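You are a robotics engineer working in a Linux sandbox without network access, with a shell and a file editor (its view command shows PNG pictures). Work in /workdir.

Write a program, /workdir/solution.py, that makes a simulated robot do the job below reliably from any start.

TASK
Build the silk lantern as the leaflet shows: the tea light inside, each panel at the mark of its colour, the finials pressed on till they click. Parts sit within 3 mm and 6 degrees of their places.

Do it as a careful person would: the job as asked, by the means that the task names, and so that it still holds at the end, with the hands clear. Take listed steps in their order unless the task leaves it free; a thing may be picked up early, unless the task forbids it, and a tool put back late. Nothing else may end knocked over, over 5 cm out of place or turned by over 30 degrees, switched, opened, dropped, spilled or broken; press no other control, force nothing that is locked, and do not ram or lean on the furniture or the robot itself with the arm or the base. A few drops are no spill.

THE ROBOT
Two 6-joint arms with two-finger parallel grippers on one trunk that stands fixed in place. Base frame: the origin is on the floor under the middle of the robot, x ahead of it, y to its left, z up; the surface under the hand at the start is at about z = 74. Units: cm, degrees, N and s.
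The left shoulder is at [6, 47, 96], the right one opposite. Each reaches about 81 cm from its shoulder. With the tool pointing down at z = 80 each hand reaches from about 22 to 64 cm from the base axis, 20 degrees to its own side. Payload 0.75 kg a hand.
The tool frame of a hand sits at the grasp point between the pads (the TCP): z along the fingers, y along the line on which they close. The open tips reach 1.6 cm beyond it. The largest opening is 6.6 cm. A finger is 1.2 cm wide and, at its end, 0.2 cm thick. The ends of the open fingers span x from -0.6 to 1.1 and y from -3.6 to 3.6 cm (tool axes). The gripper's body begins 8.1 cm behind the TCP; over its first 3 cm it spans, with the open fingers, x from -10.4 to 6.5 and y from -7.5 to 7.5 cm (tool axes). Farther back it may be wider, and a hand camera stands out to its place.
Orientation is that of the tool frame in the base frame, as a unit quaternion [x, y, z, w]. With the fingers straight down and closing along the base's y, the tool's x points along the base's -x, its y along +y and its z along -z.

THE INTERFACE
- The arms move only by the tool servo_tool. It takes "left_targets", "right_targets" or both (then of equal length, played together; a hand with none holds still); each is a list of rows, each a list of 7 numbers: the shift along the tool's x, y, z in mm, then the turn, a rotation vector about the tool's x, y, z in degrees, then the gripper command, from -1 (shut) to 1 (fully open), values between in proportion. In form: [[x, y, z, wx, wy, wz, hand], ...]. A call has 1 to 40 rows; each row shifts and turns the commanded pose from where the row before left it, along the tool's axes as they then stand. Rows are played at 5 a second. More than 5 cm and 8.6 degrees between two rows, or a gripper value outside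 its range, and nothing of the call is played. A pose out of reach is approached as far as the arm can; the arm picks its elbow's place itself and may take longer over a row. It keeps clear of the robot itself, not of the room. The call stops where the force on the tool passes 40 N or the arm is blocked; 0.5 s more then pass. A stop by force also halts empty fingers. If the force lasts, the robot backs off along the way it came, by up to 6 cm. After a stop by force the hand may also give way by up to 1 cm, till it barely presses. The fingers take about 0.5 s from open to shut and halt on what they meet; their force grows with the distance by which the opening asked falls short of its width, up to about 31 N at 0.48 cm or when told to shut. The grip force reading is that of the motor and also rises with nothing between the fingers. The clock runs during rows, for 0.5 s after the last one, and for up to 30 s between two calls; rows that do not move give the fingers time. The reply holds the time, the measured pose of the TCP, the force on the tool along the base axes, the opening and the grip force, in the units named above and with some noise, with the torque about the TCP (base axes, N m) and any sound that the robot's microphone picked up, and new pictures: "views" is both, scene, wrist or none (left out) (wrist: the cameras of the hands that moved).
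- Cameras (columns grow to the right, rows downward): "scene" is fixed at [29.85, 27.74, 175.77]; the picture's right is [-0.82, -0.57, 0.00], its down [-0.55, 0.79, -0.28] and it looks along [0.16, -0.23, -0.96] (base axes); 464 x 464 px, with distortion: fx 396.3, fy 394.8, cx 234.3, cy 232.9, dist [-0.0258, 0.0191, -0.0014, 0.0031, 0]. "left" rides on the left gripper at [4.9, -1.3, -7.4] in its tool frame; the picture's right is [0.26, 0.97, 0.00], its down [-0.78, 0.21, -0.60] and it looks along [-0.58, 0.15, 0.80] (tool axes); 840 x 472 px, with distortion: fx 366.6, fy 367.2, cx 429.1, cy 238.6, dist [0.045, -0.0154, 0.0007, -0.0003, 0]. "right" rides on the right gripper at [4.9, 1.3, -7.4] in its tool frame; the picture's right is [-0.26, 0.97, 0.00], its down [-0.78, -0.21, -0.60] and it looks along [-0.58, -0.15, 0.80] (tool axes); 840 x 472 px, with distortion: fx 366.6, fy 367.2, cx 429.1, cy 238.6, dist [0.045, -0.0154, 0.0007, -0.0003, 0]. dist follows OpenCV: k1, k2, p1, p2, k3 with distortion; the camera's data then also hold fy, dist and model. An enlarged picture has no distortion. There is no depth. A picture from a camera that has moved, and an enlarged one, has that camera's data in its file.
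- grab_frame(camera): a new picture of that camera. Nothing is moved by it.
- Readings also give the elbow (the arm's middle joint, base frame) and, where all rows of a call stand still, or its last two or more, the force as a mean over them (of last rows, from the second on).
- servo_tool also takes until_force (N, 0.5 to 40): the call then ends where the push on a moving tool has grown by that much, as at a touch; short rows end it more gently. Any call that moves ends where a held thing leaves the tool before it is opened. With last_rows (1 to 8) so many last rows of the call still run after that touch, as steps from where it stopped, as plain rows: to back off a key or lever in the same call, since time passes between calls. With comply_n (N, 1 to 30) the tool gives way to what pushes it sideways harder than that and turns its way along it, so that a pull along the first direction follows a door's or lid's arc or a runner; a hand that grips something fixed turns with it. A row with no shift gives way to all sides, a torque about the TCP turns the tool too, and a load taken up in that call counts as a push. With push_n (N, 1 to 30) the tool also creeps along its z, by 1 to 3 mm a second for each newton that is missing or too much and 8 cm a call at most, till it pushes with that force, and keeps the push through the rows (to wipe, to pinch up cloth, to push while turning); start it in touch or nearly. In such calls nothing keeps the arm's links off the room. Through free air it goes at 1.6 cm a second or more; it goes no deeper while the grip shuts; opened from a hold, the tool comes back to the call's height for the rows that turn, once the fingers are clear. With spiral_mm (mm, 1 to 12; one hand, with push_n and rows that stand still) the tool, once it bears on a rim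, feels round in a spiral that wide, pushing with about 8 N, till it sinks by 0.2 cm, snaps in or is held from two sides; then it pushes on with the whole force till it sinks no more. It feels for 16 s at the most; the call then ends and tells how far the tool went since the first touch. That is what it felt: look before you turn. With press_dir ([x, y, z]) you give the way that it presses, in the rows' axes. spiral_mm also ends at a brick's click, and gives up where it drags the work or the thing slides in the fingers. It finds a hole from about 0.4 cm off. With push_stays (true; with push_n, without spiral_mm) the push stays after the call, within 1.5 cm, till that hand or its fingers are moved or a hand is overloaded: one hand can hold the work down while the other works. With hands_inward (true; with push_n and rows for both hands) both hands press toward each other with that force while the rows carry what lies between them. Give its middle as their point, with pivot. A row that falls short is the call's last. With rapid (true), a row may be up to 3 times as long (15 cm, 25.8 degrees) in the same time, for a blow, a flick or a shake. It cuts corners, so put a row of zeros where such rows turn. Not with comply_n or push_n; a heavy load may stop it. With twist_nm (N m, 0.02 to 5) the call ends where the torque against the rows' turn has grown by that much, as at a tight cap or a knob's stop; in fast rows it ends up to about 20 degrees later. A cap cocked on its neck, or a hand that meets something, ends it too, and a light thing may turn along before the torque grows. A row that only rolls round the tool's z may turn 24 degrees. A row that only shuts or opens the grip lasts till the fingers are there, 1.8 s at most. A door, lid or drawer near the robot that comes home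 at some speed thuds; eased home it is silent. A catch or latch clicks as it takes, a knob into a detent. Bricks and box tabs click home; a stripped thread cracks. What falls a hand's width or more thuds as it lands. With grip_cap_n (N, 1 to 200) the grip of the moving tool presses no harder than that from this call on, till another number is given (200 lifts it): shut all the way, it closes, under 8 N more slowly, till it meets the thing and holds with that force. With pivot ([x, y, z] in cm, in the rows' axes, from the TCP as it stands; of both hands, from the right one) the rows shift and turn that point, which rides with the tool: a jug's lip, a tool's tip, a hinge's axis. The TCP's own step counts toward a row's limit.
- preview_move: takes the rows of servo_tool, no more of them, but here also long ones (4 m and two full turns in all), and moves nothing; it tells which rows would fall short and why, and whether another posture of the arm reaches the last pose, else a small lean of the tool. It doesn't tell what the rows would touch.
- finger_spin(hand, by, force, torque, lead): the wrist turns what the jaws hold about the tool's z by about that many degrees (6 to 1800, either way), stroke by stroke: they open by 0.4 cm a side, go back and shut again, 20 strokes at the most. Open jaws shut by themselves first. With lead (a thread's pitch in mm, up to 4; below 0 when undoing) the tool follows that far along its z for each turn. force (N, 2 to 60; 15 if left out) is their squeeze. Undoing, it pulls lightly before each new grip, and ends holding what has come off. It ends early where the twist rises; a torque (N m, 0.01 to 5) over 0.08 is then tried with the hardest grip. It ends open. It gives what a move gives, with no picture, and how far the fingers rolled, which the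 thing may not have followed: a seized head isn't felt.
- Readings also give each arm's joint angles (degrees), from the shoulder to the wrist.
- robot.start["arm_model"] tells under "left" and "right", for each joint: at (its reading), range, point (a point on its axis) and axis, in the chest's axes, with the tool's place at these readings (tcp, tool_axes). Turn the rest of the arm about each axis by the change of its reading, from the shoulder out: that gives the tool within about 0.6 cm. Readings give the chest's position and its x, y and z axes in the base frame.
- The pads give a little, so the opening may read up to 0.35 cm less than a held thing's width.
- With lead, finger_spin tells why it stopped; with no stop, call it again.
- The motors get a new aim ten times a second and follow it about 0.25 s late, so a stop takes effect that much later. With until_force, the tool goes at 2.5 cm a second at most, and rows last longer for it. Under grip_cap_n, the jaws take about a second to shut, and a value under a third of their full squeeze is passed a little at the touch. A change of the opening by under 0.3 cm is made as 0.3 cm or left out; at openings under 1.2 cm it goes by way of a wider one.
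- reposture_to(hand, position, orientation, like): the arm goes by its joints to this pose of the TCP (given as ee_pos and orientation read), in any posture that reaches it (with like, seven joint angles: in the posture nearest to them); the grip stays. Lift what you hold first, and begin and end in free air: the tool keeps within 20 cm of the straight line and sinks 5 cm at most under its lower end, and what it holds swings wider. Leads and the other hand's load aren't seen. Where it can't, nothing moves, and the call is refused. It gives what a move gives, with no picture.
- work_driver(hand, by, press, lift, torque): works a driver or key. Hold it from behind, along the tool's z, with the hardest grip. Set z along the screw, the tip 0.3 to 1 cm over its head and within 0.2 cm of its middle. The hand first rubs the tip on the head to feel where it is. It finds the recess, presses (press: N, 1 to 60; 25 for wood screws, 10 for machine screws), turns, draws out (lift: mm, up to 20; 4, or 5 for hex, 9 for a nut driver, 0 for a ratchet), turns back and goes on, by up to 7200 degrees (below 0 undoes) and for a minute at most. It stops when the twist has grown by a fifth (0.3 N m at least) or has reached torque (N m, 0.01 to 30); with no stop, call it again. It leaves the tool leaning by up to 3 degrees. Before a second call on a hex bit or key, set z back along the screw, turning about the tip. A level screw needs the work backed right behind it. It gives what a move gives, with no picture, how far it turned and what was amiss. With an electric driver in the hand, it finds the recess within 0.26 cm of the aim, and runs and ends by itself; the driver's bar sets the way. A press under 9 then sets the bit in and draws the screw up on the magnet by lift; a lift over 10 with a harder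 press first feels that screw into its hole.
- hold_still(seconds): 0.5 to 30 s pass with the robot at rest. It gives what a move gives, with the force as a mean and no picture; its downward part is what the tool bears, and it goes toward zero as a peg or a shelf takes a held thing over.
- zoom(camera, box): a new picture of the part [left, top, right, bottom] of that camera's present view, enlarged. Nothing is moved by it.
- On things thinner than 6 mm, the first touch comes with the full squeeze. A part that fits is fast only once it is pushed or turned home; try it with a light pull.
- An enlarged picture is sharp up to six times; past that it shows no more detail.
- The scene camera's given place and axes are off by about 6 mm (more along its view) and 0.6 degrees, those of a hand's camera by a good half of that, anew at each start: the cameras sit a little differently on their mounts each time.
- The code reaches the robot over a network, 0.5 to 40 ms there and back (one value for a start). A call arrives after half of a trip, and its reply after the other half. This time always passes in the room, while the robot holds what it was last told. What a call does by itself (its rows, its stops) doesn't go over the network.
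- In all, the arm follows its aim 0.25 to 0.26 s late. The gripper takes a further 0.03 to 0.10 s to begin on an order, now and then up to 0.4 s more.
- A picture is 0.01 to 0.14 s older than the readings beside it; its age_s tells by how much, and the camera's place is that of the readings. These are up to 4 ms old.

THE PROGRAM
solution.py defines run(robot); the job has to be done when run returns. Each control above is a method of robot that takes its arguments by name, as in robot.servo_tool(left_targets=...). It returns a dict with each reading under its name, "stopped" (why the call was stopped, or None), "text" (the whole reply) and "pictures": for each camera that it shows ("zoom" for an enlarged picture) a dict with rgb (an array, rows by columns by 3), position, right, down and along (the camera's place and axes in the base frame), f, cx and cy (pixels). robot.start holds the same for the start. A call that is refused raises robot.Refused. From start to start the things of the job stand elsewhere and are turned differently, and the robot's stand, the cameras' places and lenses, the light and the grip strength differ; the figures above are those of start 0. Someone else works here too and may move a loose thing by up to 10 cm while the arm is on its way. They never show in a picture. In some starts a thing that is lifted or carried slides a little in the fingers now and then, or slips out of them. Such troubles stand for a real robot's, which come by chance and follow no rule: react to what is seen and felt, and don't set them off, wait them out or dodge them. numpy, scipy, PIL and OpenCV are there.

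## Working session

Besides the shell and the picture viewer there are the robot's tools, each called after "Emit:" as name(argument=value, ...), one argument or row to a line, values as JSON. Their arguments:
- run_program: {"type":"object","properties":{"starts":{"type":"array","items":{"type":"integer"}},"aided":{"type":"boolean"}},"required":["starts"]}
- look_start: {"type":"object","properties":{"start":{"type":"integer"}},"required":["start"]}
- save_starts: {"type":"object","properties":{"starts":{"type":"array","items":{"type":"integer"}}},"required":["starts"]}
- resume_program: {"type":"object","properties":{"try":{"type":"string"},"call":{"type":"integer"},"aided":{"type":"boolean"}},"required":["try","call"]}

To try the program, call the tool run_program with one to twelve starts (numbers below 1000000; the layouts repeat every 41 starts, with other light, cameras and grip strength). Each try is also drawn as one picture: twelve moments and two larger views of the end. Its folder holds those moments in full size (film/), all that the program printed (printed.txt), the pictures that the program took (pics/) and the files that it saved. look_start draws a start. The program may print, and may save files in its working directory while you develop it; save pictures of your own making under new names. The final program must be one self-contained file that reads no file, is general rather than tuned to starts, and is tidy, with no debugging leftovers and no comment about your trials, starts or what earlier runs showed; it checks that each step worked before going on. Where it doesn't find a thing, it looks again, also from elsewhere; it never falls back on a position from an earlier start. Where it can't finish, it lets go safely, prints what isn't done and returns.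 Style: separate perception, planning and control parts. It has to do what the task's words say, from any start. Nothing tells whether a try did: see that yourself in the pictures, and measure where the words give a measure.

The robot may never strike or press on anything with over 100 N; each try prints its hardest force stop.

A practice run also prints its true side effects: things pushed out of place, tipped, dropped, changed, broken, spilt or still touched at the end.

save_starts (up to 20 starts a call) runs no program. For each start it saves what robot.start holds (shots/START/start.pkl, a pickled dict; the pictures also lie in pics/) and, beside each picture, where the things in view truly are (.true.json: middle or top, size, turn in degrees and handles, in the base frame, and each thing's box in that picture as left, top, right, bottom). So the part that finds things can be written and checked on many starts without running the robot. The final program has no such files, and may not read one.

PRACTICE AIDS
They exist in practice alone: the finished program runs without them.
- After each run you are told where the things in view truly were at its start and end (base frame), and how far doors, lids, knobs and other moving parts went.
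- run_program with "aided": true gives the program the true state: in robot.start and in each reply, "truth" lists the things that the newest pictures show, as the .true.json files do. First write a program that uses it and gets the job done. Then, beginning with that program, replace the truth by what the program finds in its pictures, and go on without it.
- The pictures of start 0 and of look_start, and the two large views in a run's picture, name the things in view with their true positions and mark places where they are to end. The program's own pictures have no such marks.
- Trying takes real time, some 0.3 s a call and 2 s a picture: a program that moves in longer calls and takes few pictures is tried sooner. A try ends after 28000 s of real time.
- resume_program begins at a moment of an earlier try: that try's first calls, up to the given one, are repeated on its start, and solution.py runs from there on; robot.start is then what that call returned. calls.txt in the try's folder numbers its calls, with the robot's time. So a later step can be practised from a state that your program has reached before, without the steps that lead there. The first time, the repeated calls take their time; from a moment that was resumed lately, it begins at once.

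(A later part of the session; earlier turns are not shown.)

```bash
cd /workdir && cat src/c_perception.py
```

```text
# =============================================================================
# Perception
# =============================================================================

# Materials by log red/green, log green/blue and log brightness against the table: mean and spread.
FEATURES = np.array([[1, -1, 0], [0, 1, -1], BRIGHT], np.float32)
MATERIALS = {"table": ((0, 0, -.05), (.022, .022, .3)), "finger": ((.1, -.03, -1.2), (.03, .03, .2)),
             "brown": ((.34, .12, -.53), (.05, .045, .2)), "wood": ((.28, .26, -.15), (.06, .06, .3)),
             "shade": ((.34, .3, -1.1), (.09, .12, .25)), "gold": ((.31, .69, -.28), (.06, .11, .3)),
             "white": ((.12, -.02, .3), (.04, .04, .2)), "flame": ((.27, .38, -.07), (.06, .08, .25)),
             "yellow": ((.22, 1.08, -.3), (.07, .22, .35)), "red": ((1.2, -.1, -.7), (.22, .12, .35)),
             "blue": ((-.39, -.6, -.5), (.12, .12, .35)), "black": ((.14, -.05, -1.2), (.05, .05, .3))}


class View:
    """One picture of a hand camera. Points are given in the camera's frame."""

    BINS = 8

    def __init__(self, picture):
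        self.rgb = picture["rgb"]
        self.height, self.width = self.rgb.shape[:2]
        self.focal = np.array([picture["f"], picture.get("fy", picture["f"])])
        self.centre = np.array([picture["cx"], picture["cy"]]) - .5
        self.dist = np.array(picture.get("dist", np.zeros(5)), float)
        self.linear = (65535 * (np.arange(256) / 255) ** 2.2).astype(np.uint16)[self.rgb]
        self.hidden = np.zeros((self.height, self.width), np.uint8)
        self.reference = self.colour = self.distances = None

    def log_rgb(self):
        return np.log(cv2.GaussianBlur(self.rgb.astype(np.float32), (0, 0), 1.) + 12)

    def project(self, points):
        k1, k2, p1, p2, _ = self.dist
        depth = np.maximum(points[..., 2], .3)
        x, y = points[..., 0] / depth, points[..., 1] / depth
        r2 = np.minimum(x * x + y * y, 2.)
        gain = 1 + r2 * (k1 + r2 * k2)
        bent = np.stack([x * gain + 2 * p1 * x * y + p2 * (r2 + 2 * x * x),
                         y * gain + p1 * (r2 + 2 * y * y) + 2 * p2 * x * y], axis=-1)
        return bent * self.focal + self.centre

    def jacobian(self, points, origin):
        """Pixels per step of the body that carries the points, shape (n, 2, 6)."""
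        shifts = (self.project(points[:, None] + 1e-3 * np.eye(3)) - self.project(points)[:, None]) / 1e-3
        shifts = shifts.transpose(0, 2, 1)
        return np.concatenate([shifts, np.cross((points - origin)[:, None], shifts)], axis=2)

    def cover(self, points):
        hull = cv2.convexHull(np.clip(self.project(points), -5000, 5000).astype(np.int32))
        cv2.fillConvexPoly(self.hidden, hull, 1)
        cv2.polylines(self.hidden, [hull], True, 1, 9)

    def read(self, image, pixels):
        columns = np.clip(pixels[..., 0] + .5, 0, self.width - 1).astype(int)
        rows = np.clip(pixels[..., 1] + .5, 0, self.height - 1).astype(int)
        return image[rows, columns]

    def shows(self, pixels):
        inside = np.all((pixels > 3) & (pixels < [self.width - 4, self.height - 4]), axis=-1)
        return inside & (self.read(self.hidden, pixels) == 0)

    def balance(self, reference, finger_pixels):
        """Measures colours against the table's; if that is not known, the fingers tell it roughly."""
        features, reaches = cv2.transform(self.log_rgb(), FEATURES), (.025,)
        if reference is None:
            reference = np.median(self.read(features, finger_pixels), axis=0) - MATERIALS["finger"][0]
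            reaches = (.06, .03, .025)
        for reach in reaches:
            sample = features[::4, ::4][self.hidden[::4, ::4] == 0]
            sample = sample[np.all(np.abs(sample - reference) < (reach, reach, .7), axis=1)]
            if len(sample) > 600:
                reference = np.median(sample, axis=0)
        self.reference = reference.astype(np.float32)
        self.colour = (features - self.reference).astype(np.float16)

    def material(self, name, pixels=None):
        """How much some pixels, or all of them, look like the material, from 0 to 1."""
        if name.startswith("not "):
            return 1 - self.material(name[4:], pixels)
        mean, spread = np.array(MATERIALS[name], np.float32)
        away = ((self.colour if pixels is None else self.read(self.colour, pixels)) - mean) / spread
        return 1 / (1 + (np.einsum("...i,...i", away, away) / 5) ** 3)

    def pixels_of(self, name):
        return (self.material(name) > .5) & (self.hidden == 0)

    def rays(self, pixels):
        matrix = np.array([[self.focal[0], 0, self.centre[0]], [0, self.focal[1], self.centre[1]], [0, 0, 1]])
        flat = cv2.undistortPoints(pixels[:, None].astype(float), matrix, self.dist)[:, 0]
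        return np.c_[flat, np.ones(len(flat))]

    def edge_distances(self):
        """For each of several directions, the distance to the nearest edge, in quarter pixels."""
        if self.distances is None:
            log = self.log_rgb()
            dx, dy = (cv2.Sobel(log, cv2.CV_32F, *order, scale=1000 / 8) for order in ((1, 0), (0, 1)))
            edges = (cv2.Canny(dx.astype(np.int16), dy.astype(np.int16), 14, 30, L2gradient=True) > 0)
            edges &= self.hidden == 0
            doubled = np.arctan2(2 * (dx * dy)[edges].sum(1), (dx * dx - dy * dy)[edges].sum(1))
            maps = np.ones((self.BINS, self.height, self.width), np.uint8)
            for k in range(self.BINS):
                maps[k][edges] = np.abs(wrapped(doubled / 2 - k * np.pi / self.BINS, np.pi)) > 22 * DEG
            self.distances = np.array([cv2.convertScaleAbs(np.minimum(cv2.distanceTransform(m, cv2.DIST_L2, 3), 99), alpha=4)
                                       for m in maps])
        return self.distances

    def find_edges(self, pixels, normals, keys, reach):
        """The offset of the best edge near each pixel along its normal, and its contrast."""
        offsets = np.arange(-np.ceil(reach) - 3, np.ceil(reach) + 3.1, .5)
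        tangents = normals[:, ::-1] * [1, -1]
        line = pixels[:, None] + offsets[:, None] * normals[:, None]
        profile = np.mean([cv2.remap(self.linear, (line + along * tangents[:, None]).astype(np.float32),
                                     None, cv2.INTER_LINEAR, borderMode=cv2.BORDER_REPLICATE)
                           for along in (-1.5, -.5, .5, 1.5)], axis=0) / 65535
        slope = gaussian_filter1d(profile, 1.5, axis=1, order=1)
        level = gaussian_filter1d(profile, 3., axis=1) + .012
        relative, keyed = slope / level, np.any(keys, axis=1)[:, None]
        contrast = np.where(keyed, np.einsum("nkc,nc->nk", relative, keys), norm(relative, axis=2) / 3 ** .5)
        peaks = (contrast >= np.roll(contrast, 1, axis=1)) & (contrast >= np.roll(contrast, -1, axis=1))
        merit = np.sqrt(np.maximum(contrast, 0)) * np.exp(-(offsets / reach) ** 2)
        merit *= peaks & (np.abs(offsets) <= reach + .5)
        best, rows = np.clip(merit.argmax(axis=1), 4, len(offsets) - 5), np.arange(len(pixels))
        # Blur acts on linear light, so that is where the edge's exact place is taken from.
        direction = np.where(keyed, keys, relative[rows, best]) / level[rows, best]
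        rise = np.einsum("nkc,nc->nk", slope, direction)
        near = best[:, None] + np.arange(-2, 3)
        top = near[rows, rise[rows[:, None], near].argmax(axis=1)]
        before, peak, after = rise[rows, top - 1], rise[rows, top], rise[rows, top + 1]
        fraction = np.clip(.5 * (before - after) / np.minimum(before - 2 * peak + after, -1e-9), -1, 1)
        return offsets[top] + .5 * fraction, np.where(merit.max(axis=1) > 0, contrast[rows, best], 0)


def blocked(eye, points, boxes, shrink):
    """Which points lie behind one of the boxes, seen from the eye."""
    rays = points - eye
    rays = np.where(np.abs(rays) < 1e-9, 1e-9, rays)[:, None]
    half = boxes[:, 1] - shrink
    first, second = (boxes[:, 0] - half - eye) / rays, (boxes[:, 0] + half - eye) / rays
    enter, leave = np.minimum(first, second).max(axis=2), np.maximum(first, second).min(axis=2)
    return np.any((enter < leave) & (enter < 1) & (leave > 0), axis=1)


Fit = namedtuple("Fit", "pose information pull seen matched")


class Fitter:
    """Fits one shape to one view. Poses are in the camera's frame."""

    FLOOR = np.r_[[.008] * 3, [.04 * DEG] * 3]
    SHRINK = .35, .014

    def __init__(self, view, shape, others=()):
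        self.view, self.shape, self.others = view, shape, others

    def in_sight(self, points, own_pose=None):
        """Which of some points nothing hides."""
        clear = self.view.shows(self.view.project(points)) & (points[:, 2] > 1.5)
        bodies = [(boxes, pose, -.04) for boxes, pose in self.others]
        if own_pose is not None and len(self.shape.boxes) and not self.shape.round:
            bodies.append((self.shape.boxes, own_pose, .04))
        for boxes, pose, shrink in bodies:
            back = inverse(pose)
            clear[clear] = ~blocked(back[:3, 3], carry(back, points[clear]), boxes, shrink)
        return clear

    def likeness(self, poses, exact=False):
        """How well the colours agree at each of the poses, and what share of the spots is in sight."""
        view, shape = self.view, self.shape
        turned = poses[:, :3, :3].transpose(0, 2, 1)
        points = shape.spot @ turned + poses[:, None, :3, 3]
        pixels = view.project(points)
        facing = np.sum(points * (shape.facing @ turned), axis=2) <= 0
        shown = self.in_sight(points.reshape(-1, 3)).reshape(facing.shape) if exact else view.shows(pixels)
        shown &= facing
        scores = []
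        for material in np.unique(shape.material):
            these = shape.material == material
            values = view.material(material, pixels[:, these]) * shown[:, these]
            scores.append((values.sum(axis=1) + .25) / (shown[:, these].sum(axis=1) + .5))
        return np.prod(scores, axis=0) ** (1 / len(scores)), shown.sum(axis=1) / facing.sum(axis=1)

    def samples(self, pose):
        """The edge samples to be seen, their keys, and the pixels of edge each stands for."""
        shape = self.shape
        sight = inverse(pose)[:3, 3] - shape.point
        front1, front2 = np.sum(sight * shape.face1, axis=1) > 0, np.sum(sight * shape.face2, axis=1) > 0
        index = np.flatnonzero((front1 != front2) | (front1 & shape.crease))
        index = index[self.in_sight(carry(pose, shape.point[index]), pose)]
        ends = [self.view.project(carry(pose, shape.point[index] + sign * shape.length[index, None]
                                        * shape.tangent[index] / 2)) for sign in (1, -1)]
        lengths = norm(ends[0] - ends[1], axis=1)
        strides = np.floor(np.cumsum(np.minimum(lengths, 3)) / 3)
        keep = np.diff(strides, prepend=0) > 0
        index, lengths = index[keep], np.maximum(lengths[keep], 3)
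        flat = np.all(shape.face1[index] == shape.face2[index], axis=1)
        keyed = flat | (front1 != front2)[index]
        return index, shape.key[index] * keyed[:, None], lengths

    def traces(self, pose, index):
        """Pixels, edge normals (towards the keyed side) and Jacobians of some samples."""
        points = carry(pose, self.shape.point[index])
        jacobian = self.view.jacobian(points, pose[:3, 3])
        tangents, sides = (np.einsum("nij,nj->ni", jacobian[:, :, :3], vectors[index] @ pose[:3, :3].T)
                           for vectors in (self.shape.tangent, self.shape.side))
        normals = tangents[:, ::-1] * [1, -1] / (norm(tangents, axis=1, keepdims=True) + 1e-9)
        normals *= np.where(np.sum(normals * sides, axis=1) < 0, -1, 1)[:, None]
        return self.view.project(points), normals, jacobian

    def search(self, prior, spread, rng):
        """A few poses within the prior's spread at which the outline lies on edges."""
        index, _, lengths = self.samples(prior)
        if len(index) < 6:
            return []
        index = index[np.searchsorted(np.cumsum(lengths), (np.arange(130) + .5) / 130 * lengths.sum())]
        _, _, jacobian = self.traces(prior, index)
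        root = np.linalg.cholesky(spread + 1e-10 * np.eye(6))
        pixels_per_sigma, axes = np.linalg.svd((jacobian @ root).reshape(-1, 6) / len(index) ** .5,
                                               full_matrices=False)[1:]
        if pixels_per_sigma[0] < 1.2:
            return [prior]
        root = root @ axes.T
        cloud = rng.normal(size=(int(np.clip(400 * pixels_per_sigma[0], 1200, 6000)), 6)) * 1.3
        blur = max(2., .45 * pixels_per_sigma[0])
        while True:
            scores = self.chamfer(prior, index, cloud @ root.T, blur) - .004 * np.sum(cloud ** 2, axis=1)
            cloud = cloud[np.argsort(-scores)]
            leaders = cloud[distinct(cloud[:400] * pixels_per_sigma, blur, 40)]
            if blur < 1.6:
                break
            blur *= .62
            jitter = np.minimum(blur / (pixels_per_sigma + 1e-9), .6)
            parents = leaders[(rng.random(1000) ** 2 * len(leaders)).astype(int)]
            cloud = np.vstack([leaders, parents + rng.normal(size=parents.shape) * jitter * .7])
        leaders = leaders[distinct(leaders * pixels_per_sigma, 3., 3)]
        return [prior] + [nudged(prior, root @ leader) for leader in leaders]

    def chamfer(self, pose, index, steps, blur):
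        """How well the samples lie on edges of their direction after each of the steps."""
        view, normals = self.view, self.traces(pose, index)[1]
        bins = np.round(np.arctan2(normals[:, 1], normals[:, 0]) / np.pi * view.BINS).astype(int) % view.BINS
        turns = Rotation.from_rotvec(steps[:, 3:]).as_matrix() @ pose[:3, :3]
        points = self.shape.point[index] @ turns.transpose(0, 2, 1) + (pose[:3, 3] + steps[:, :3])[:, None]
        pixels = view.project(points.astype(np.float32))
        columns = np.clip(pixels[..., 0] + .5, 0, view.width - 1).astype(int)
        rows = np.clip(pixels[..., 1] + .5, 0, view.height - 1).astype(int)
        closeness = 1 / (1 + (view.edge_distances()[bins, rows, columns] / (4 * blur)) ** 2)
        return np.where(view.shows(pixels), closeness, .3).mean(axis=1)

    def refine(self, pose, prior, spread):
        """Pulls the shape onto the nearest edges. A seventh unknown is by how much all of them seem shifted inward."""
        stiffness = np.pad(np.linalg.inv(spread + 1e-10 * np.eye(6)), (0, 1))
        shrinking = np.hypot(self.SHRINK[0], self.SHRINK[1] * self.view.focal[0] / max(pose[2, 3], 5))
        for stage, reach in enumerate((3.5, 2.5, 2., 1.5)):
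            if stage in (0, 2):
                index, keys, lengths = self.samples(pose)
                if len(index) < 6:
                    return None
            pixels, normals, jacobian = self.traces(pose, index)
            offsets, contrast = self.view.find_edges(pixels, normals, keys, reach)
            rows = np.c_[np.einsum("ni,nij->nj", normals, jacobian), np.ones(len(index))]
            trust = contrast ** 2 / (contrast ** 2 + .012 ** 2)
            away, step = np.r_[step_between(prior, pose), 0], np.zeros(7)
            for tolerance in (reach, .6 * reach, .45 * reach):
                weights = trust / (1 + ((offsets - rows @ step) / tolerance) ** 2) ** 2
                # The samples of one line share their bias, so a long line counts for little more.
                shared = np.bincount(self.shape.line[index], weights)[self.shape.line[index]]
                weights /= .4 ** 2 + shared * .2 ** 2
                information, pull = (rows.T * weights) @ rows, (rows.T * weights) @ offsets
                information[6, 6] += shrinking ** -2
                step = np.linalg.solve(information + stiffness, pull - stiffness @ away)
            pose = nudged(pose, step[:6])
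        hits = trust * np.exp(-.5 * ((offsets - rows @ step) / .8) ** 2)
        self.debug = pixels, hits, offsets - rows @ step, index, contrast
        reduce = np.c_[np.eye(6), -information[:6, 6] / information[6, 6]]
        information, pull = reduce @ information[:, :6], reduce @ (pull - information @ step)
        soften = np.linalg.inv(2 * np.eye(6) + information * self.FLOOR ** 2)
        return Fit(pose, soften @ information, soften @ pull, lengths.sum(), hits @ lengths / lengths.sum())

    def locate(self, prior, spread, rng):
        """The best fit within the prior's spread, or None if too little would be in sight."""
        stiffness = np.linalg.inv(spread + 1e-10 * np.eye(6))

        def merit(fit):
            away = step_between(prior, fit.pose)
            return fit.matched - .004 * away @ stiffness @ away

        fits = [self.refine(pose, prior, spread) for pose in self.search(prior, spread, rng)]
        return max(filter(None, fits), key=merit, default=None)


def distinct(points, spacing, most):
    """Indices of the first points that keep the spacing from those before them."""
    free, chosen = np.ones(len(points), bool), []
    while free.any() and len(chosen) < most:
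        chosen.append(free.argmax())
        free &= norm(points - points[chosen[-1]], axis=1) > spacing
    return chosen
```

```bash
cd /workdir && df -h . | tail -1 && wc -l src/*.py && ls runs | tail -20 && cat dev/mk.sh && cat dev/rec.py
```

```text
/dev/vda        252G   17G   65G  21% /
   162 src/a_geometry.py
   277 src/b_shapes.py
   300 src/c_perception.py
   242 src/d_scene.py
   291 src/e_eyes.py
   495 src/f_planning.py
   221 src/g_control.py
   508 src/h_task.py
  2496 total
030_start5052
030_start5070
030_start5073
030_start5076
030_start5077
030_start5079
030_start5080
030_start5081
031_start6151
031_start6153
031_start6158
031_start6160
031_start6161
031_start6163
031_start6164
031_start6166
031_start6167
031_start6168
031_start6169
031_start6170
#!/bin/bash
# builds a development solution.py
cd /workdir
cat src/*.py dev/rec.py > solution.py
cat >> solution.py <<EOT

def run(robot):
    r=REC[0]=Recorder(robot);hooks()
    S=int(os.getcwd().split('start')[-1])
    if 1000<=S<3000 or 4000<=S<5000:
        to_do=Builder.to_do;Builder.to_do=lambda s:[t for t in to_do(s) if t[0].kind in (("finial",) if S<2000 else ("post","panel") if S<3000 else ("post","frame","finial"))]
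    try:
        b=Builder(r);b.build();b.finish()
    except Exception:traceback.print_exc(file=open('notes.txt','a'));print('EXC')
    finally:r.save()
EOT
python -c "import solution"

import pickle, time, os, io, traceback
class Recorder:
    """Development wrapper: logs every call with its pictures."""
    def __init__(s,robot):
        s.r=robot; s.Refused=robot.Refused; s.start=robot.start; s.log=[]; s.t0=time.time(); s.inside=0; s.first=0; s.npic=0; s.keep('start',{},robot.start)
    def keep(s,name,kw,rep):
        d={k:v for k,v in rep.items() if k!='pictures'}
        d['pictures']={c:{**{k:v for k,v in p.items() if k!='rgb'},'file':os.path.abspath('raw_%04d_%s.png'%(s.first+len(s.log),c))} for c,p in rep.get('pictures',{}).items()}
        for c,p in rep.get('pictures',{}).items():cv2.imwrite(d['pictures'][c]['file'],p['rgb'][:,:,::-1],[cv2.IMWRITE_PNG_COMPRESSION,1])
        s.log.append((name,kw,d)); s.last=d
    def __getattr__(s,name):
        def call(**kw):
            t=time.time(); rep=getattr(s.r,name)(**kw); rep['real']=time.time()-t; s.inside+=rep['real']; s.keep(name,kw,rep); s.npic+=len(rep.get('pictures',{}))
            if rep.get('stopped'):say('STOPPED',rep['stopped'])
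            extra=[l for l in rep['text'].split('\n') if not l.startswith(('t:','left','right','chest','stopped','stops so far'))]
            extra+=[l for l in rep['text'].split('\n') if 'out of reach' in l]
            if extra:say('TEXT',*extra)
            if rep.get('t',0)>4500:raise SystemError('time cap')
            return rep
        return call
    def count(s):return s.first+len(s.log)-1
    def save(s):
        pickle.dump(s.log,open('log.pkl','wb')); print('calls',s.count(),'pictures',s.npic,'t',s.last.get('t'),'real %.0f s, in calls %.0f s'%(time.time()-s.t0,s.inside))
REC=[None]
def say(*w):
    r=REC[0]
    with open('notes.txt','a') as f:print('%d t%s'%(r.count(),r.last.get('t')) if r else '',*[np.array2string(x,precision=2,suppress_small=True,max_line_width=200).replace('\n','') if isinstance(x,np.ndarray) else round(float(x),2) if isinstance(x,float) else x for x in w],file=f)
class Saver(pickle.Pickler):
    def persistent_id(s,o):
        if isinstance(o,Recorder):return ('robot',)
        if isinstance(o,type) and globals().get(o.__name__) is o and o is not Rotation:return ('class',o.__name__)
    def reducer_override(s,o):
        if type(o).__name__=='View':
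            d={k:v for k,v in vars(o).items() if k not in('linear','distances')};d['distances']=None
            return copyreg.__newobj__,(type(o),),d
        return NotImplemented
import copyreg
class Loader(pickle.Unpickler):
    def persistent_load(s,p):return REC[0] if p[0]=='robot' else globals()[p[1]]
def checkpoint(b,tag):
    n=REC[0].count();say('CHECKPOINT',tag)
    with open('state_%d.pkl'%n,'wb') as f:Saver(f).dump(b)
def restore(path):
    b=Loader(open(path,'rb')).load()
    for v in [*b.views,*b.eyes.lenses.values()]:v.linear=(65535*(np.arange(256)/255)**2.2).astype(np.uint16)[v.rgb]
    for v in b.eyes.lenses.values():
        if not hasattr(v,'reference'):v.reference=(cv2.transform(v.log_rgb(),FEATURES)-v.colour)[0,0].astype(np.float32)
    if REC[0]:REC[0].first=int(path.split('_')[-1][:-4])
    return b
def overlay(eyes,view,thing,fitter,fit):
    if not getattr(eyes,'tracing',0):return
    sc=eyes.scene;cam=view.limb.camera
    if not hasattr(view,'canvas'):view.canvas=view.rgb[:,:,::-1].copy();view.number=getattr(view,'shot',REC[0].count())
    if fit:
        fitter.refine(fit.pose,fit.pose,np.eye(6)*1e-10)
        for p,h in zip(*fitter.debug[:2]):cv2.circle(view.canvas,tuple(np.round(p*16).astype(int).tolist()),12,(0,255,0) if h>.4 else (0,0,255),-1,cv2.LINE_AA,4)
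        e=step_between(thing.pose(),cam.pose()@fit.pose)
        say('  fit',thing.name,'m %.2f seen %.0f like %.2f sur %.0f'%(fit.matched,fit.seen,fitter.likeness(fit.pose[None],True)[0][0],sc.surprise(cam,thing,fit)),np.r_[e[:3]*10,e[3:]/DEG].round(1))
    else:say('  fit',thing.name,'none')
    cv2.imwrite('fit_%04d.jpg'%view.number,view.canvas)
def hooks():
    Arm.note=lambda s,*w:say(*w);Builder.note=lambda s,*w:checkpoint(s,'') if w[0]=='CHECKPOINT' else say(*w);Eyes.note=overlay;track=Eyes.track
    def traced(s,*a,**k):
        s.tracing=1
        try:return track(s,*a,**k)
        finally:s.tracing=0
    Eyes.track=traced
    play=Arm.play
    def played(s,commands,**o):
        c,j=s.command,s.limb.joints;r=play(s,commands,**o)
        if 0:say('  J',len(commands),'cmd',(s.command-c)/DEG,'got',(s.limb.joints-j)/DEG,'lag',(s.command-s.limb.joints)/DEG)
        return r
    Arm.play=played
def truth_of(name):
    return [t for t in REC[0].last.get('truth',[]) if name in t['name']]
_hooks=hooks
def hooks():
    _hooks();snap=Builder.snap
    def snapped(s,limb):
        v=snap(s,limb);v.shot=REC[0].count();return v
    Builder.snap=snapped
```

```bash
cd /workdir && cat src/a_geometry.py src/b_shapes.py
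```

```text
"""Builds the silk lantern: tea light, four posts, four panels, top frame, four finials.

The parts of the program:
  geometry    poses and the kinematics of the arms
  shapes      models of the parts and of the hand
  perception  fits the models to the hand cameras' pictures; a Kalman filter holds
              the poses of all things together with the errors of the arms' readings
  planning    grasps, resting places and paths that are in reach and clear
  control     moves the arms and makes up for the friction of their joints
  task        the steps of the leaflet, each one checked before the next

Lengths are in cm and angles in radians. A pose is a 4 x 4 matrix.
"""
import itertools
from collections import namedtuple
from contextlib import contextmanager, suppress

import cv2
import numpy as np
from scipy.ndimage import gaussian_filter1d
from scipy.optimize import lsq_linear
from scipy.spatial.transform import Rotation

# =============================================================================
# Geometry
# =============================================================================

DEG = np.pi / 180
EX, EY, EZ = np.eye(3)
norm = np.linalg.norm


def turn(rotvec):
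    return cv2.Rodrigues(np.asarray(rotvec, float))[0]


def rotvec(rotation):
    return Rotation.from_matrix(rotation).as_rotvec()


def pose_of(position=(0, 0, 0), rotation=None):
    pose = np.eye(4)
    pose[:3, 3] = position
    if rotation is not None:
        pose[:3, :3] = rotation
    return pose


def spin(axis, angle):
    return pose_of(rotation=turn(axis * angle))


def flat_pose(x, y, z, yaw):
    return pose_of((x, y, z), turn(EZ * yaw))


def inverse(pose):
    rotation = pose[:3, :3].T
    return pose_of(-rotation @ pose[:3, 3], rotation)


def carry(pose, points):
    return np.asarray(points) @ pose[:3, :3].T + pose[:3, 3]


def shifted(pose, shift):
    return pose_of(pose[:3, 3] + shift, pose[:3, :3])


def nudged(pose, step):
    """The pose shifted by step[:3] and turned by step[3:] about its own origin."""
    return pose_of(pose[:3, 3] + step[:3], turn(step[3:]) @ pose[:3, :3])


def step_between(start, end):
    return np.r_[end[:3, 3] - start[:3, 3], rotvec(end[:3, :3] @ start[:3, :3].T)]


def lever(offset):
    """Maps a step at one point of a body to the step at the point `offset` further on."""
    x, y, z = offset
    matrix = np.eye(6)
    matrix[:3, 3:] = [[0, z, -y], [-z, 0, x], [y, -x, 0]]
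    return matrix


def both_axes(rotation):
    return np.kron(np.eye(2), rotation)


def yaw_of(pose):
    return np.arctan2(pose[1, 0], pose[0, 0])


def tilt_of(pose):
    return np.arccos(np.clip(pose[2, 2], -1, 1))


def wrapped(angle, period=2 * np.pi):
    return (angle + period / 2) % period - period / 2


def between(start, end, part):
    return nudged(start, part * step_between(start, end))


class Kinematics:
    """One arm: waist, shoulder, elbow, forearm roll, wrist pitch and wrist roll."""

    AXES = np.array([EZ, EY, EY, EZ, EY, EZ])
    LINKS = np.array([[0, 0, 0], [6, 0, 30], [0, 0, 30], [0, 0, 0], [0, 0, 20], [0, 0, 0.]])
    LOW = np.array([-170, -95, 26, -170, 14, -165]) * DEG
    HIGH = np.array([170, 68.5, 150, 170, 120, 165]) * DEG
    SPAN = 60.1

    def __init__(self, name):
        self.side = 1 if name == "left" else -1
        self.shoulder = np.array([6, 47 * self.side, 96.])
        self.signs = np.array([-self.side, 1, 1, -self.side, 1, -self.side])

    def from_readings(self, degrees):
        return np.delete(degrees, 2) * self.signs * DEG

    def to_readings(self, joints):
        return np.insert(joints * self.signs / DEG, 2, 0)

    def chain(self, joints):
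        """The tool's pose and its Jacobian."""
        rotation, point, axes, points = np.eye(3), self.shoulder, [], []
        for angle, axis, link in zip(joints, self.AXES, self.LINKS):
            axes.append(rotation @ axis)
            points.append(point)
            rotation = rotation @ turn(axis * angle)
            point = point + rotation @ link
        jacobian = np.c_[np.cross(axes, point - np.array(points)), axes].T
        return pose_of(point, rotation), jacobian

    def tool(self, joints):
        return self.chain(joints)[0]

    def wrist(self, poses):
        """Where the wrist is, seen from the shoulder."""
        return poses[..., :3, 3] - self.LINKS[4, 2] * poses[..., :3, 2] - self.shoulder

    def solve(self, poses):
        """The joint angles for one or many tool poses; NaN where one is too far away."""
        upper, fore = norm(self.LINKS[1]), norm(self.LINKS[2])
        kink = np.arctan2(self.LINKS[1, 0], self.LINKS[1, 2])
        x, y, z = np.moveaxis(self.wrist(poses), -1, 0)
        cosine = (x * x + y * y + z * z - upper ** 2 - fore ** 2) / (2 * upper * fore)
        waist, bend = np.arctan2(y, x), np.arccos(np.where(np.abs(cosine) <= 1, cosine, np.nan))
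        lean = np.arctan2(np.hypot(x, y), z) - np.arctan2(fore * np.sin(bend), upper + fore * cosine)
        cw, sw, cp, sp = np.cos(waist), np.sin(waist), np.cos(lean + bend), np.sin(lean + bend)
        forearm = np.stack([cw * cp, sw * cp, -sp, -sw, cw, 0 * sw, cw * sp, sw * sp, cp], axis=-1)
        m = forearm.reshape(*waist.shape, 3, 3) @ poses[..., :3, :3]
        return np.stack([waist, lean - kink, bend + kink, np.arctan2(m[..., 1, 2], m[..., 0, 2]),
                         np.arccos(np.clip(m[..., 2, 2], -1, 1)),
                         np.arctan2(m[..., 2, 1], -m[..., 2, 0])], axis=-1)

    def margin(self, joints):
        """How far the joints are inside their working range; negative outside it."""
        return np.nan_to_num(np.minimum(joints - self.LOW, self.HIGH - joints).min(axis=-1), nan=-1.)


# =============================================================================
# Shapes
# =============================================================================

TABLE = 74.0
PLATE_TOP, RECESS, SEAT, ROD_TOP, ROD_SPOT = 1.8, 1.2, 1.4, 12.65, 5.0
POST_HEIGHT, PANEL_HEIGHT, PANEL_HALF = 9.5, 9.0, 4.25
FRAME_THICK, BOARD_THICK, FINIAL_HEIGHT = 0.8, 0.8, 2.1
# The board in which the panels stand: its box, and how far its last panel is from its middle.
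RACK, RACK_END = np.array([(0, 0, BOARD_THICK / 2), (14, 7.5, BOARD_THICK / 2)]), 10.9
COLOURS = ("yellow", "red", "black", "blue")

# Directions in log RGB in which a material stands out from what is around it.
BRIGHT = np.ones(3) / 3
STANDS_OUT = {"gold": np.array([.5, .3, -.8]), "yellow": np.array([.3, .5, -.8]),
              "red": np.array([.8, -.6, -.2]), "blue": np.array([-.7, -.1, .8]),
              "black": -BRIGHT}
ANY = np.zeros(3)


def square(half, x=0., y=0., half_y=None):
    return np.array([[1, -1], [1, 1], [-1, 1], [-1, -1]]) * [half, half_y or half] + [x, y]


class Shape:
    """A thing's edges, coloured spots and solid boxes, in its own frame.

    Each edge sample knows the two faces that meet there, which tell from where it is seen,
    and may know on which side of it the colour is stronger in the direction of its key.
    """

    SPACING = 0.2
    FIELDS = ("point", "tangent", "face1", "face2", "side", "key", "crease", "length", "line")

    def __init__(self, turns=1, flips=False, height=0.):
        self.rows, self.boxes, self.spots = [], [], []
        self.round, self.height = turns > 4, height
        upends = [np.eye(4), pose_of(EZ * height, turn(EX * np.pi))][:1 + flips]
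        self.symmetries = np.array([upend @ spin(EZ, 2 * np.pi * k / turns)
                                    for upend in upends for k in range(turns)])

    def edge(self, start, end, face1, face2, key=ANY, side=None, crease=True, line=None):
        start, end = np.array(start, float), np.array(end, float)
        length = norm(end - start)
        count = int(np.ceil(length / self.SPACING))
        side = -(face1 + face2) if side is None else side
        line = len(self.rows) if line is None else line
        for part in (np.arange(count) + .5) / count:
            self.rows.append((start + part * (end - start), (end - start) / length, face1, face2,
                              side, key, crease, length / count, line))

    def prism(self, outline, bottom, top, frame=np.eye(4), key=ANY, crease=True, foot=True):
        """Edges of an upright prism; its outline runs anticlockwise, a hole's clockwise."""
        corners, up = carry(frame, np.c_[outline, np.zeros(len(outline))]), frame[:3, 2]
        walls = np.cross(np.roll(corners, -1, axis=0) - corners, up)
        walls /= norm(walls, axis=1, keepdims=True)
        for i, (a, b) in enumerate(zip(corners, np.roll(corners, -1, axis=0))):
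            self.edge(a + top * up, b + top * up, up, walls[i], key, crease=crease)
            if foot:
                self.edge(a + bottom * up, b + bottom * up, -up, walls[i], key, crease=crease)
            if np.cross(walls[i - 1], walls[i]) @ up > 0:
                self.edge(a + bottom * up, a + top * up, walls[i - 1], walls[i], key,
                          crease=crease)

    def decal(self, corners, face, key):
        """A flat outline, anticlockwise about its face, with the key stronger inside."""
        for a, b in zip(corners, np.roll(corners, -1, axis=0)):
            self.edge(a, b, face, face, key, side=np.cross(face, b - a))

    def ring(self, centre, radius, face, key=ANY):
        angles = np.linspace(0, 2 * np.pi, 12 + int(20 * radius), endpoint=False)
        across = turn(EX * np.pi) if face[2] < 0 else np.eye(3)
        corners = centre + radius * 1.005 * np.c_[np.cos(angles), np.sin(angles), 0 * angles] @ across
        first = len(self.rows)
        for i, (a, b) in enumerate(zip(corners, np.roll(corners, -1, axis=0))):
            self.edge(a, b, face, face, key, np.cross(face, b - a), line=first + 4 * i // len(angles))

    def lathe(self, profile, x=0., y=0., key=ANY, creases=(), sides=48):
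        """A turned body; the profile lists (radius, height) from the bottom up."""
        profile, first = np.array(profile, float), len(self.rows)
        slopes = np.diff(profile, axis=0)
        slopes /= norm(slopes, axis=1, keepdims=True)

        def at(i, angle):
            return [x + profile[i, 0] * np.cos(angle), y + profile[i, 0] * np.sin(angle), profile[i, 1]]

        def face(i, angle):
            return np.array([slopes[i, 1] * np.cos(angle), slopes[i, 1] * np.sin(angle), -slopes[i, 0]])

        half = np.pi / sides
        for angle in np.arange(sides) * 2 * half:
            for i in range(len(slopes)):
                if slopes[i, 1] > 0:
                    self.edge(at(i, angle), at(i + 1, angle), face(i, angle - half),
                              face(i, angle + half), key, crease=False)
                if i:
                    self.edge(at(i, angle), at(i, angle + 2 * half), face(i - 1, angle + half),
                              face(i, angle + half), key, crease=i in creases,
                              line=first + 4 * i + int(angle / np.pi * 2))

    def box(self, centre, half, frame=np.eye(4)):
        self.boxes.append((carry(frame, centre), np.abs(frame[:3, :3] @ half)))

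    def paint(self, material, points, face=ANY):
        self.spots += [(point, face, material) for point in np.array(points, float)]

    def finish(self):
        for name, column in zip(self.FIELDS, zip(*self.rows)):
            setattr(self, name, np.array(column))
        if self.spots:
            self.spot, self.facing, self.material = map(np.array, zip(*self.spots))
        self.boxes = np.array(self.boxes).reshape(-1, 2, 3)
        low, high = self.point.min(axis=0), self.point.max(axis=0)
        self.middle, self.radius = (low + high) / 2, norm(high - low) / 2
        return self


QUARTERS = [spin(EZ, k * np.pi / 2) for k in range(4)]

# The order of the leaflet, and where the parts belong in the frame of the base.
STEPS = ("base", "light", "post", "panel", "frame", "finial")
SEATS = {"light": [pose_of(EZ * RECESS)],
         "post": [quarter @ pose_of((ROD_SPOT, ROD_SPOT, SEAT)) for quarter in QUARTERS],
         "panel": [quarter @ flat_pose(ROD_SPOT, 0, PLATE_TOP, np.pi / 2) for quarter in QUARTERS],
         "frame": [pose_of(EZ * (SEAT + POST_HEIGHT))],
         "finial": [quarter @ pose_of((ROD_SPOT, ROD_SPOT, SEAT + POST_HEIGHT + FRAME_THICK))
                    for quarter in QUARTERS]}


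def at_height(outline, z):
    return np.c_[outline, np.full(len(outline), z)]


def base_shape():
    shape = Shape(4)
    shape.prism(square(7.4), 0, PLATE_TOP)
    shape.box((0, 0, PLATE_TOP / 2), (7.4, 7.4, PLATE_TOP / 2))
    for quarter in QUARTERS:
        mark = PLATE_TOP + .03
        shape.decal(carry(quarter, at_height(square(.85, 6.45, 0, 2.15), mark)), EZ, BRIGHT)
        shape.decal(carry(quarter, at_height(square(.7, 6.45, 0, 2.0), mark)), EZ, -BRIGHT)
        shape.decal(carry(quarter, at_height(square(1.18, ROD_SPOT, ROD_SPOT), PLATE_TOP)), EZ, ANY)
        x, y, _ = carry(quarter, (ROD_SPOT, ROD_SPOT, 0))
        shape.lathe([(.3, PLATE_TOP), (.3, ROD_TOP - .1), (.2, ROD_TOP), (0, ROD_TOP)], x, y,
                    creases=(2,), sides=20)
        shape.box((x, y, ROD_TOP / 2), (.26, .26, ROD_TOP / 2))
        shape.paint("brown", carry(quarter, at_height(
            [(3, 0), (2.5, 2.5), (6.7, 3), (6.7, -3), (6.8, 6.8), (0.8, 0.8)], PLATE_TOP)))
        shape.paint("not brown", carry(quarter, [(6.45, 0, mark), (6.45, 1.2, mark), (6.45, -1.2, mark)]))
    return shape.finish()


def post_shape():
    shape, half, groove, core = Shape(4, True, POST_HEIGHT), 1.1, .21, .7
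    side = at_height([(half, -half), (half, -groove), (core, -groove), (core, groove), (half, groove)], 0)
    outline = np.vstack([carry(quarter, side) for quarter in QUARTERS])[:, :2]
    shape.prism(outline, 0, POST_HEIGHT)
    shape.box((0, 0, POST_HEIGHT / 2), (core, core, POST_HEIGHT / 2))
    for z, face in ((POST_HEIGHT, EZ), (0, -EZ)):
        shape.ring(EZ * z, .37, face, -BRIGHT)
        shape.paint("shade", [(0, 0, z)] * 2, face)
        shape.paint("wood", at_height(square(.7), z), face)
    for quarter in QUARTERS:
        wing, face = (half - groove) / 2, quarter[:3, 0]
        shape.box((half - wing, half - wing, POST_HEIGHT / 2), (wing, wing, POST_HEIGHT / 2), quarter)
        for z in (2, 5, 8):
            shape.paint("wood", carry(quarter, [(half, .65, z), (half, -.65, z)]), face)
            shape.paint("shade", carry(quarter, [(half - .1, 0, z)]), face)
    return shape.finish()


def panel_shape(colour):
    shape, middle, border = Shape(2, False, PANEL_HEIGHT), PANEL_HEIGHT / 2, .8
    upright = spin(EX, np.pi / 2)
    shape.prism(square(PANEL_HALF, 0, middle, middle), -.15, .15, upright, STANDS_OUT[colour], False)
    for frame in (upright, spin(EZ, np.pi) @ upright):
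        window = at_height(square(PANEL_HALF - border, 0, middle, middle - border), .15)
        shape.decal(carry(frame, window), frame[:3, 2], -STANDS_OUT[colour])
    shape.box((0, 0, middle), (PANEL_HALF, .15, middle))
    rim, top = PANEL_HALF - border / 2, PANEL_HEIGHT - border / 2
    shape.paint(colour, [(x, 0, top) for x in np.linspace(-rim, rim, 7)])
    shape.paint(colour, [(x, 0, z) for x in (-rim, rim) for z in (3, 5, 7)])
    shape.paint("not " + colour, [(x, y, PANEL_HEIGHT + .5) for x in (-2, 2) for y in (-1, 1)])
    return shape.finish()


def frame_shape():
    shape = Shape(4, False, FRAME_THICK)
    shape.prism(square(6.6), 0, FRAME_THICK)
    shape.prism(square(3.6)[::-1], 0, FRAME_THICK)
    for quarter in QUARTERS:
        shape.ring(carry(quarter, (ROD_SPOT, ROD_SPOT, FRAME_THICK)), .38, EZ)
        shape.box((5.1, 0, FRAME_THICK / 2), (1.5, 6.6, FRAME_THICK / 2), quarter)
        shape.paint("brown", carry(quarter, at_height(
            [(4.2, 0), (6, 0), (4.2, 3), (6, 3), (4.2, -3), (6, -3), (6, 6)], FRAME_THICK)))
        shape.paint("not brown", carry(quarter, at_height([(2.2, 0), (2, 2)], FRAME_THICK)))
    return shape.finish()


def finial_shape():
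    shape = Shape(24, False, FINIAL_HEIGHT)
    shape.lathe([(0, 0), (.89, 0), (.89, 1.4), (.75, 1.8), (.4, FINIAL_HEIGHT), (0, FINIAL_HEIGHT)],
                key=STANDS_OUT["gold"], creases=(1, 4))
    shape.ring(EZ * 0, .35, -EZ, -BRIGHT)
    shape.box((0, 0, 1.0), (.7, .7, 1.0))
    shape.paint("gold", [(0, 0, .5), (0, 0, 1), (0, 0, 1.6), *at_height(square(.4), 1)])
    return shape.finish()


def light_shape():
    shape = Shape(24, False, 1.9)
    shape.lathe([(0, 0), (1.9, 0), (1.9, 1.9), (0, 1.9)], creases=(1, 2))
    shape.box((0, 0, .95), (1.4, 1.4, .95))
    shape.box((0, 0, 2.8), (.3, .3, 1.0))
    shape.paint("flame", [(0, 0, 2.7), (0, 0, 3.1)])
    shape.paint("white", [*at_height(square(.9), 1.9), *at_height(square(1.1), .8)])
    return shape.finish()


class Gripper:
    """The hand in its tool frame."""

    TIP, PAD_MIDDLE, OPEN = 1.65, .3, 6.6
    # A finger from its tip to its knuckle: z, the least and the greatest x, its thickness.
    FINGER = np.array([(TIP, -.2, .8, .2), (-4.1, -2.25, 2.0, 2.6)])
    KNUCKLE = np.array([(-4.1, -2.25, 2.0, 2.6), (-4.7, -2.5, 2.8, 2.6), (-5.3, -2.7, 3.05, 2.6),
                        (-6.2, -3.0, 2.8, 2.6)])
    # The edges of a finger that its camera sees, and the side on which the finger lies.
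    EDGES = (((.789, .195, TIP), (1.646, 1.93, -2.5), -EX), ((-.15, 0, TIP), (.75, 0, TIP), -EZ),
             ((-.19, -.015, TIP), (-1.663, .389, -2.5), EY))
    # Centres and half sizes of the rail, the camera, the bracket opposite it and the wrist.
    BODY = np.array([((0, 0, -8.9), (2.0, 7.5, 1.4)), ((4.9, 0, -8.4), (1.7, 2.8, 1.6)),
                     ((-6.5, 0, -11.8), (3.9, 3.2, 2.3)), ((0, 0, -15), (4, 4, 5))])
    # The corners that come lowest when the hand leans back.
    BACK = np.array([(x, y, z, 1) for x, z in ((-10.4, -9.5), (-10.4, -11.8), (-10.4, -14.1), (6.6, -6.8), (6.6, -10))
                     for y in (-3.2, 3.2)])

    @staticmethod
    def corners(sections, gap, side):
        return np.array([(x, side * (gap / 2 + y), z) for z, low, high, thick in sections
                         for x in (low, high) for y in (0, thick)])

    @classmethod
    def shape(cls, gap):
        shape = Shape()
        for mirror in ((1, 1, 1), (1, -1, 1)):
            for start, end, into in cls.EDGES:
                shape.edge((start + EY * gap / 2) * mirror, (end + EY * gap / 2) * mirror,
                           EX - EZ, EX - EZ, -BRIGHT, side=into * mirror)
        return shape.finish()

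    @classmethod
    def boxes(cls, gap):
        return np.concatenate([cls.BODY, [((.3, side * (gap / 2 + half), z), (2 * half, half, 2.3))
                                          for side in (1, -1) for z, half in ((-.7, .8), (-5.3, 1.4))]])

    @classmethod
    def balls(cls, gap):
        """Balls (x, y, z, radius) that line the hand, with the room to be left around it."""
        sections = np.vstack([cls.FINGER, cls.KNUCKLE[1:]])[::-1]
        balls = []
        for z in np.arange(cls.TIP, -7, -.55):
            low, high, thick = (np.interp(z, sections[:, 0], sections[:, k]) for k in (1, 2, 3))
            room = min(.03 + .1 * (cls.TIP - z), .45)
            balls += [(x, side * (gap / 2 + y), z, room) for side in (1, -1) for y in (0, thick)
                      for x in np.linspace(low, high, 2 + int((high - low) / .8))]
        return np.vstack([balls] + [box_balls(centre, half - .5, 1.3, .9) for centre, half in cls.BODY])


def box_balls(centre, half, spacing, radius):
    """Balls on the surface of a box."""
    axes = [np.linspace(-1, 1, 2 + int(2 * size / spacing)) for size in half]
    grid = np.stack(np.meshgrid(*axes), axis=-1).reshape(-1, 3)
    points = centre + half * grid[np.abs(grid).max(axis=1) == 1]
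    return np.c_[points, np.full(len(points), radius)]
```

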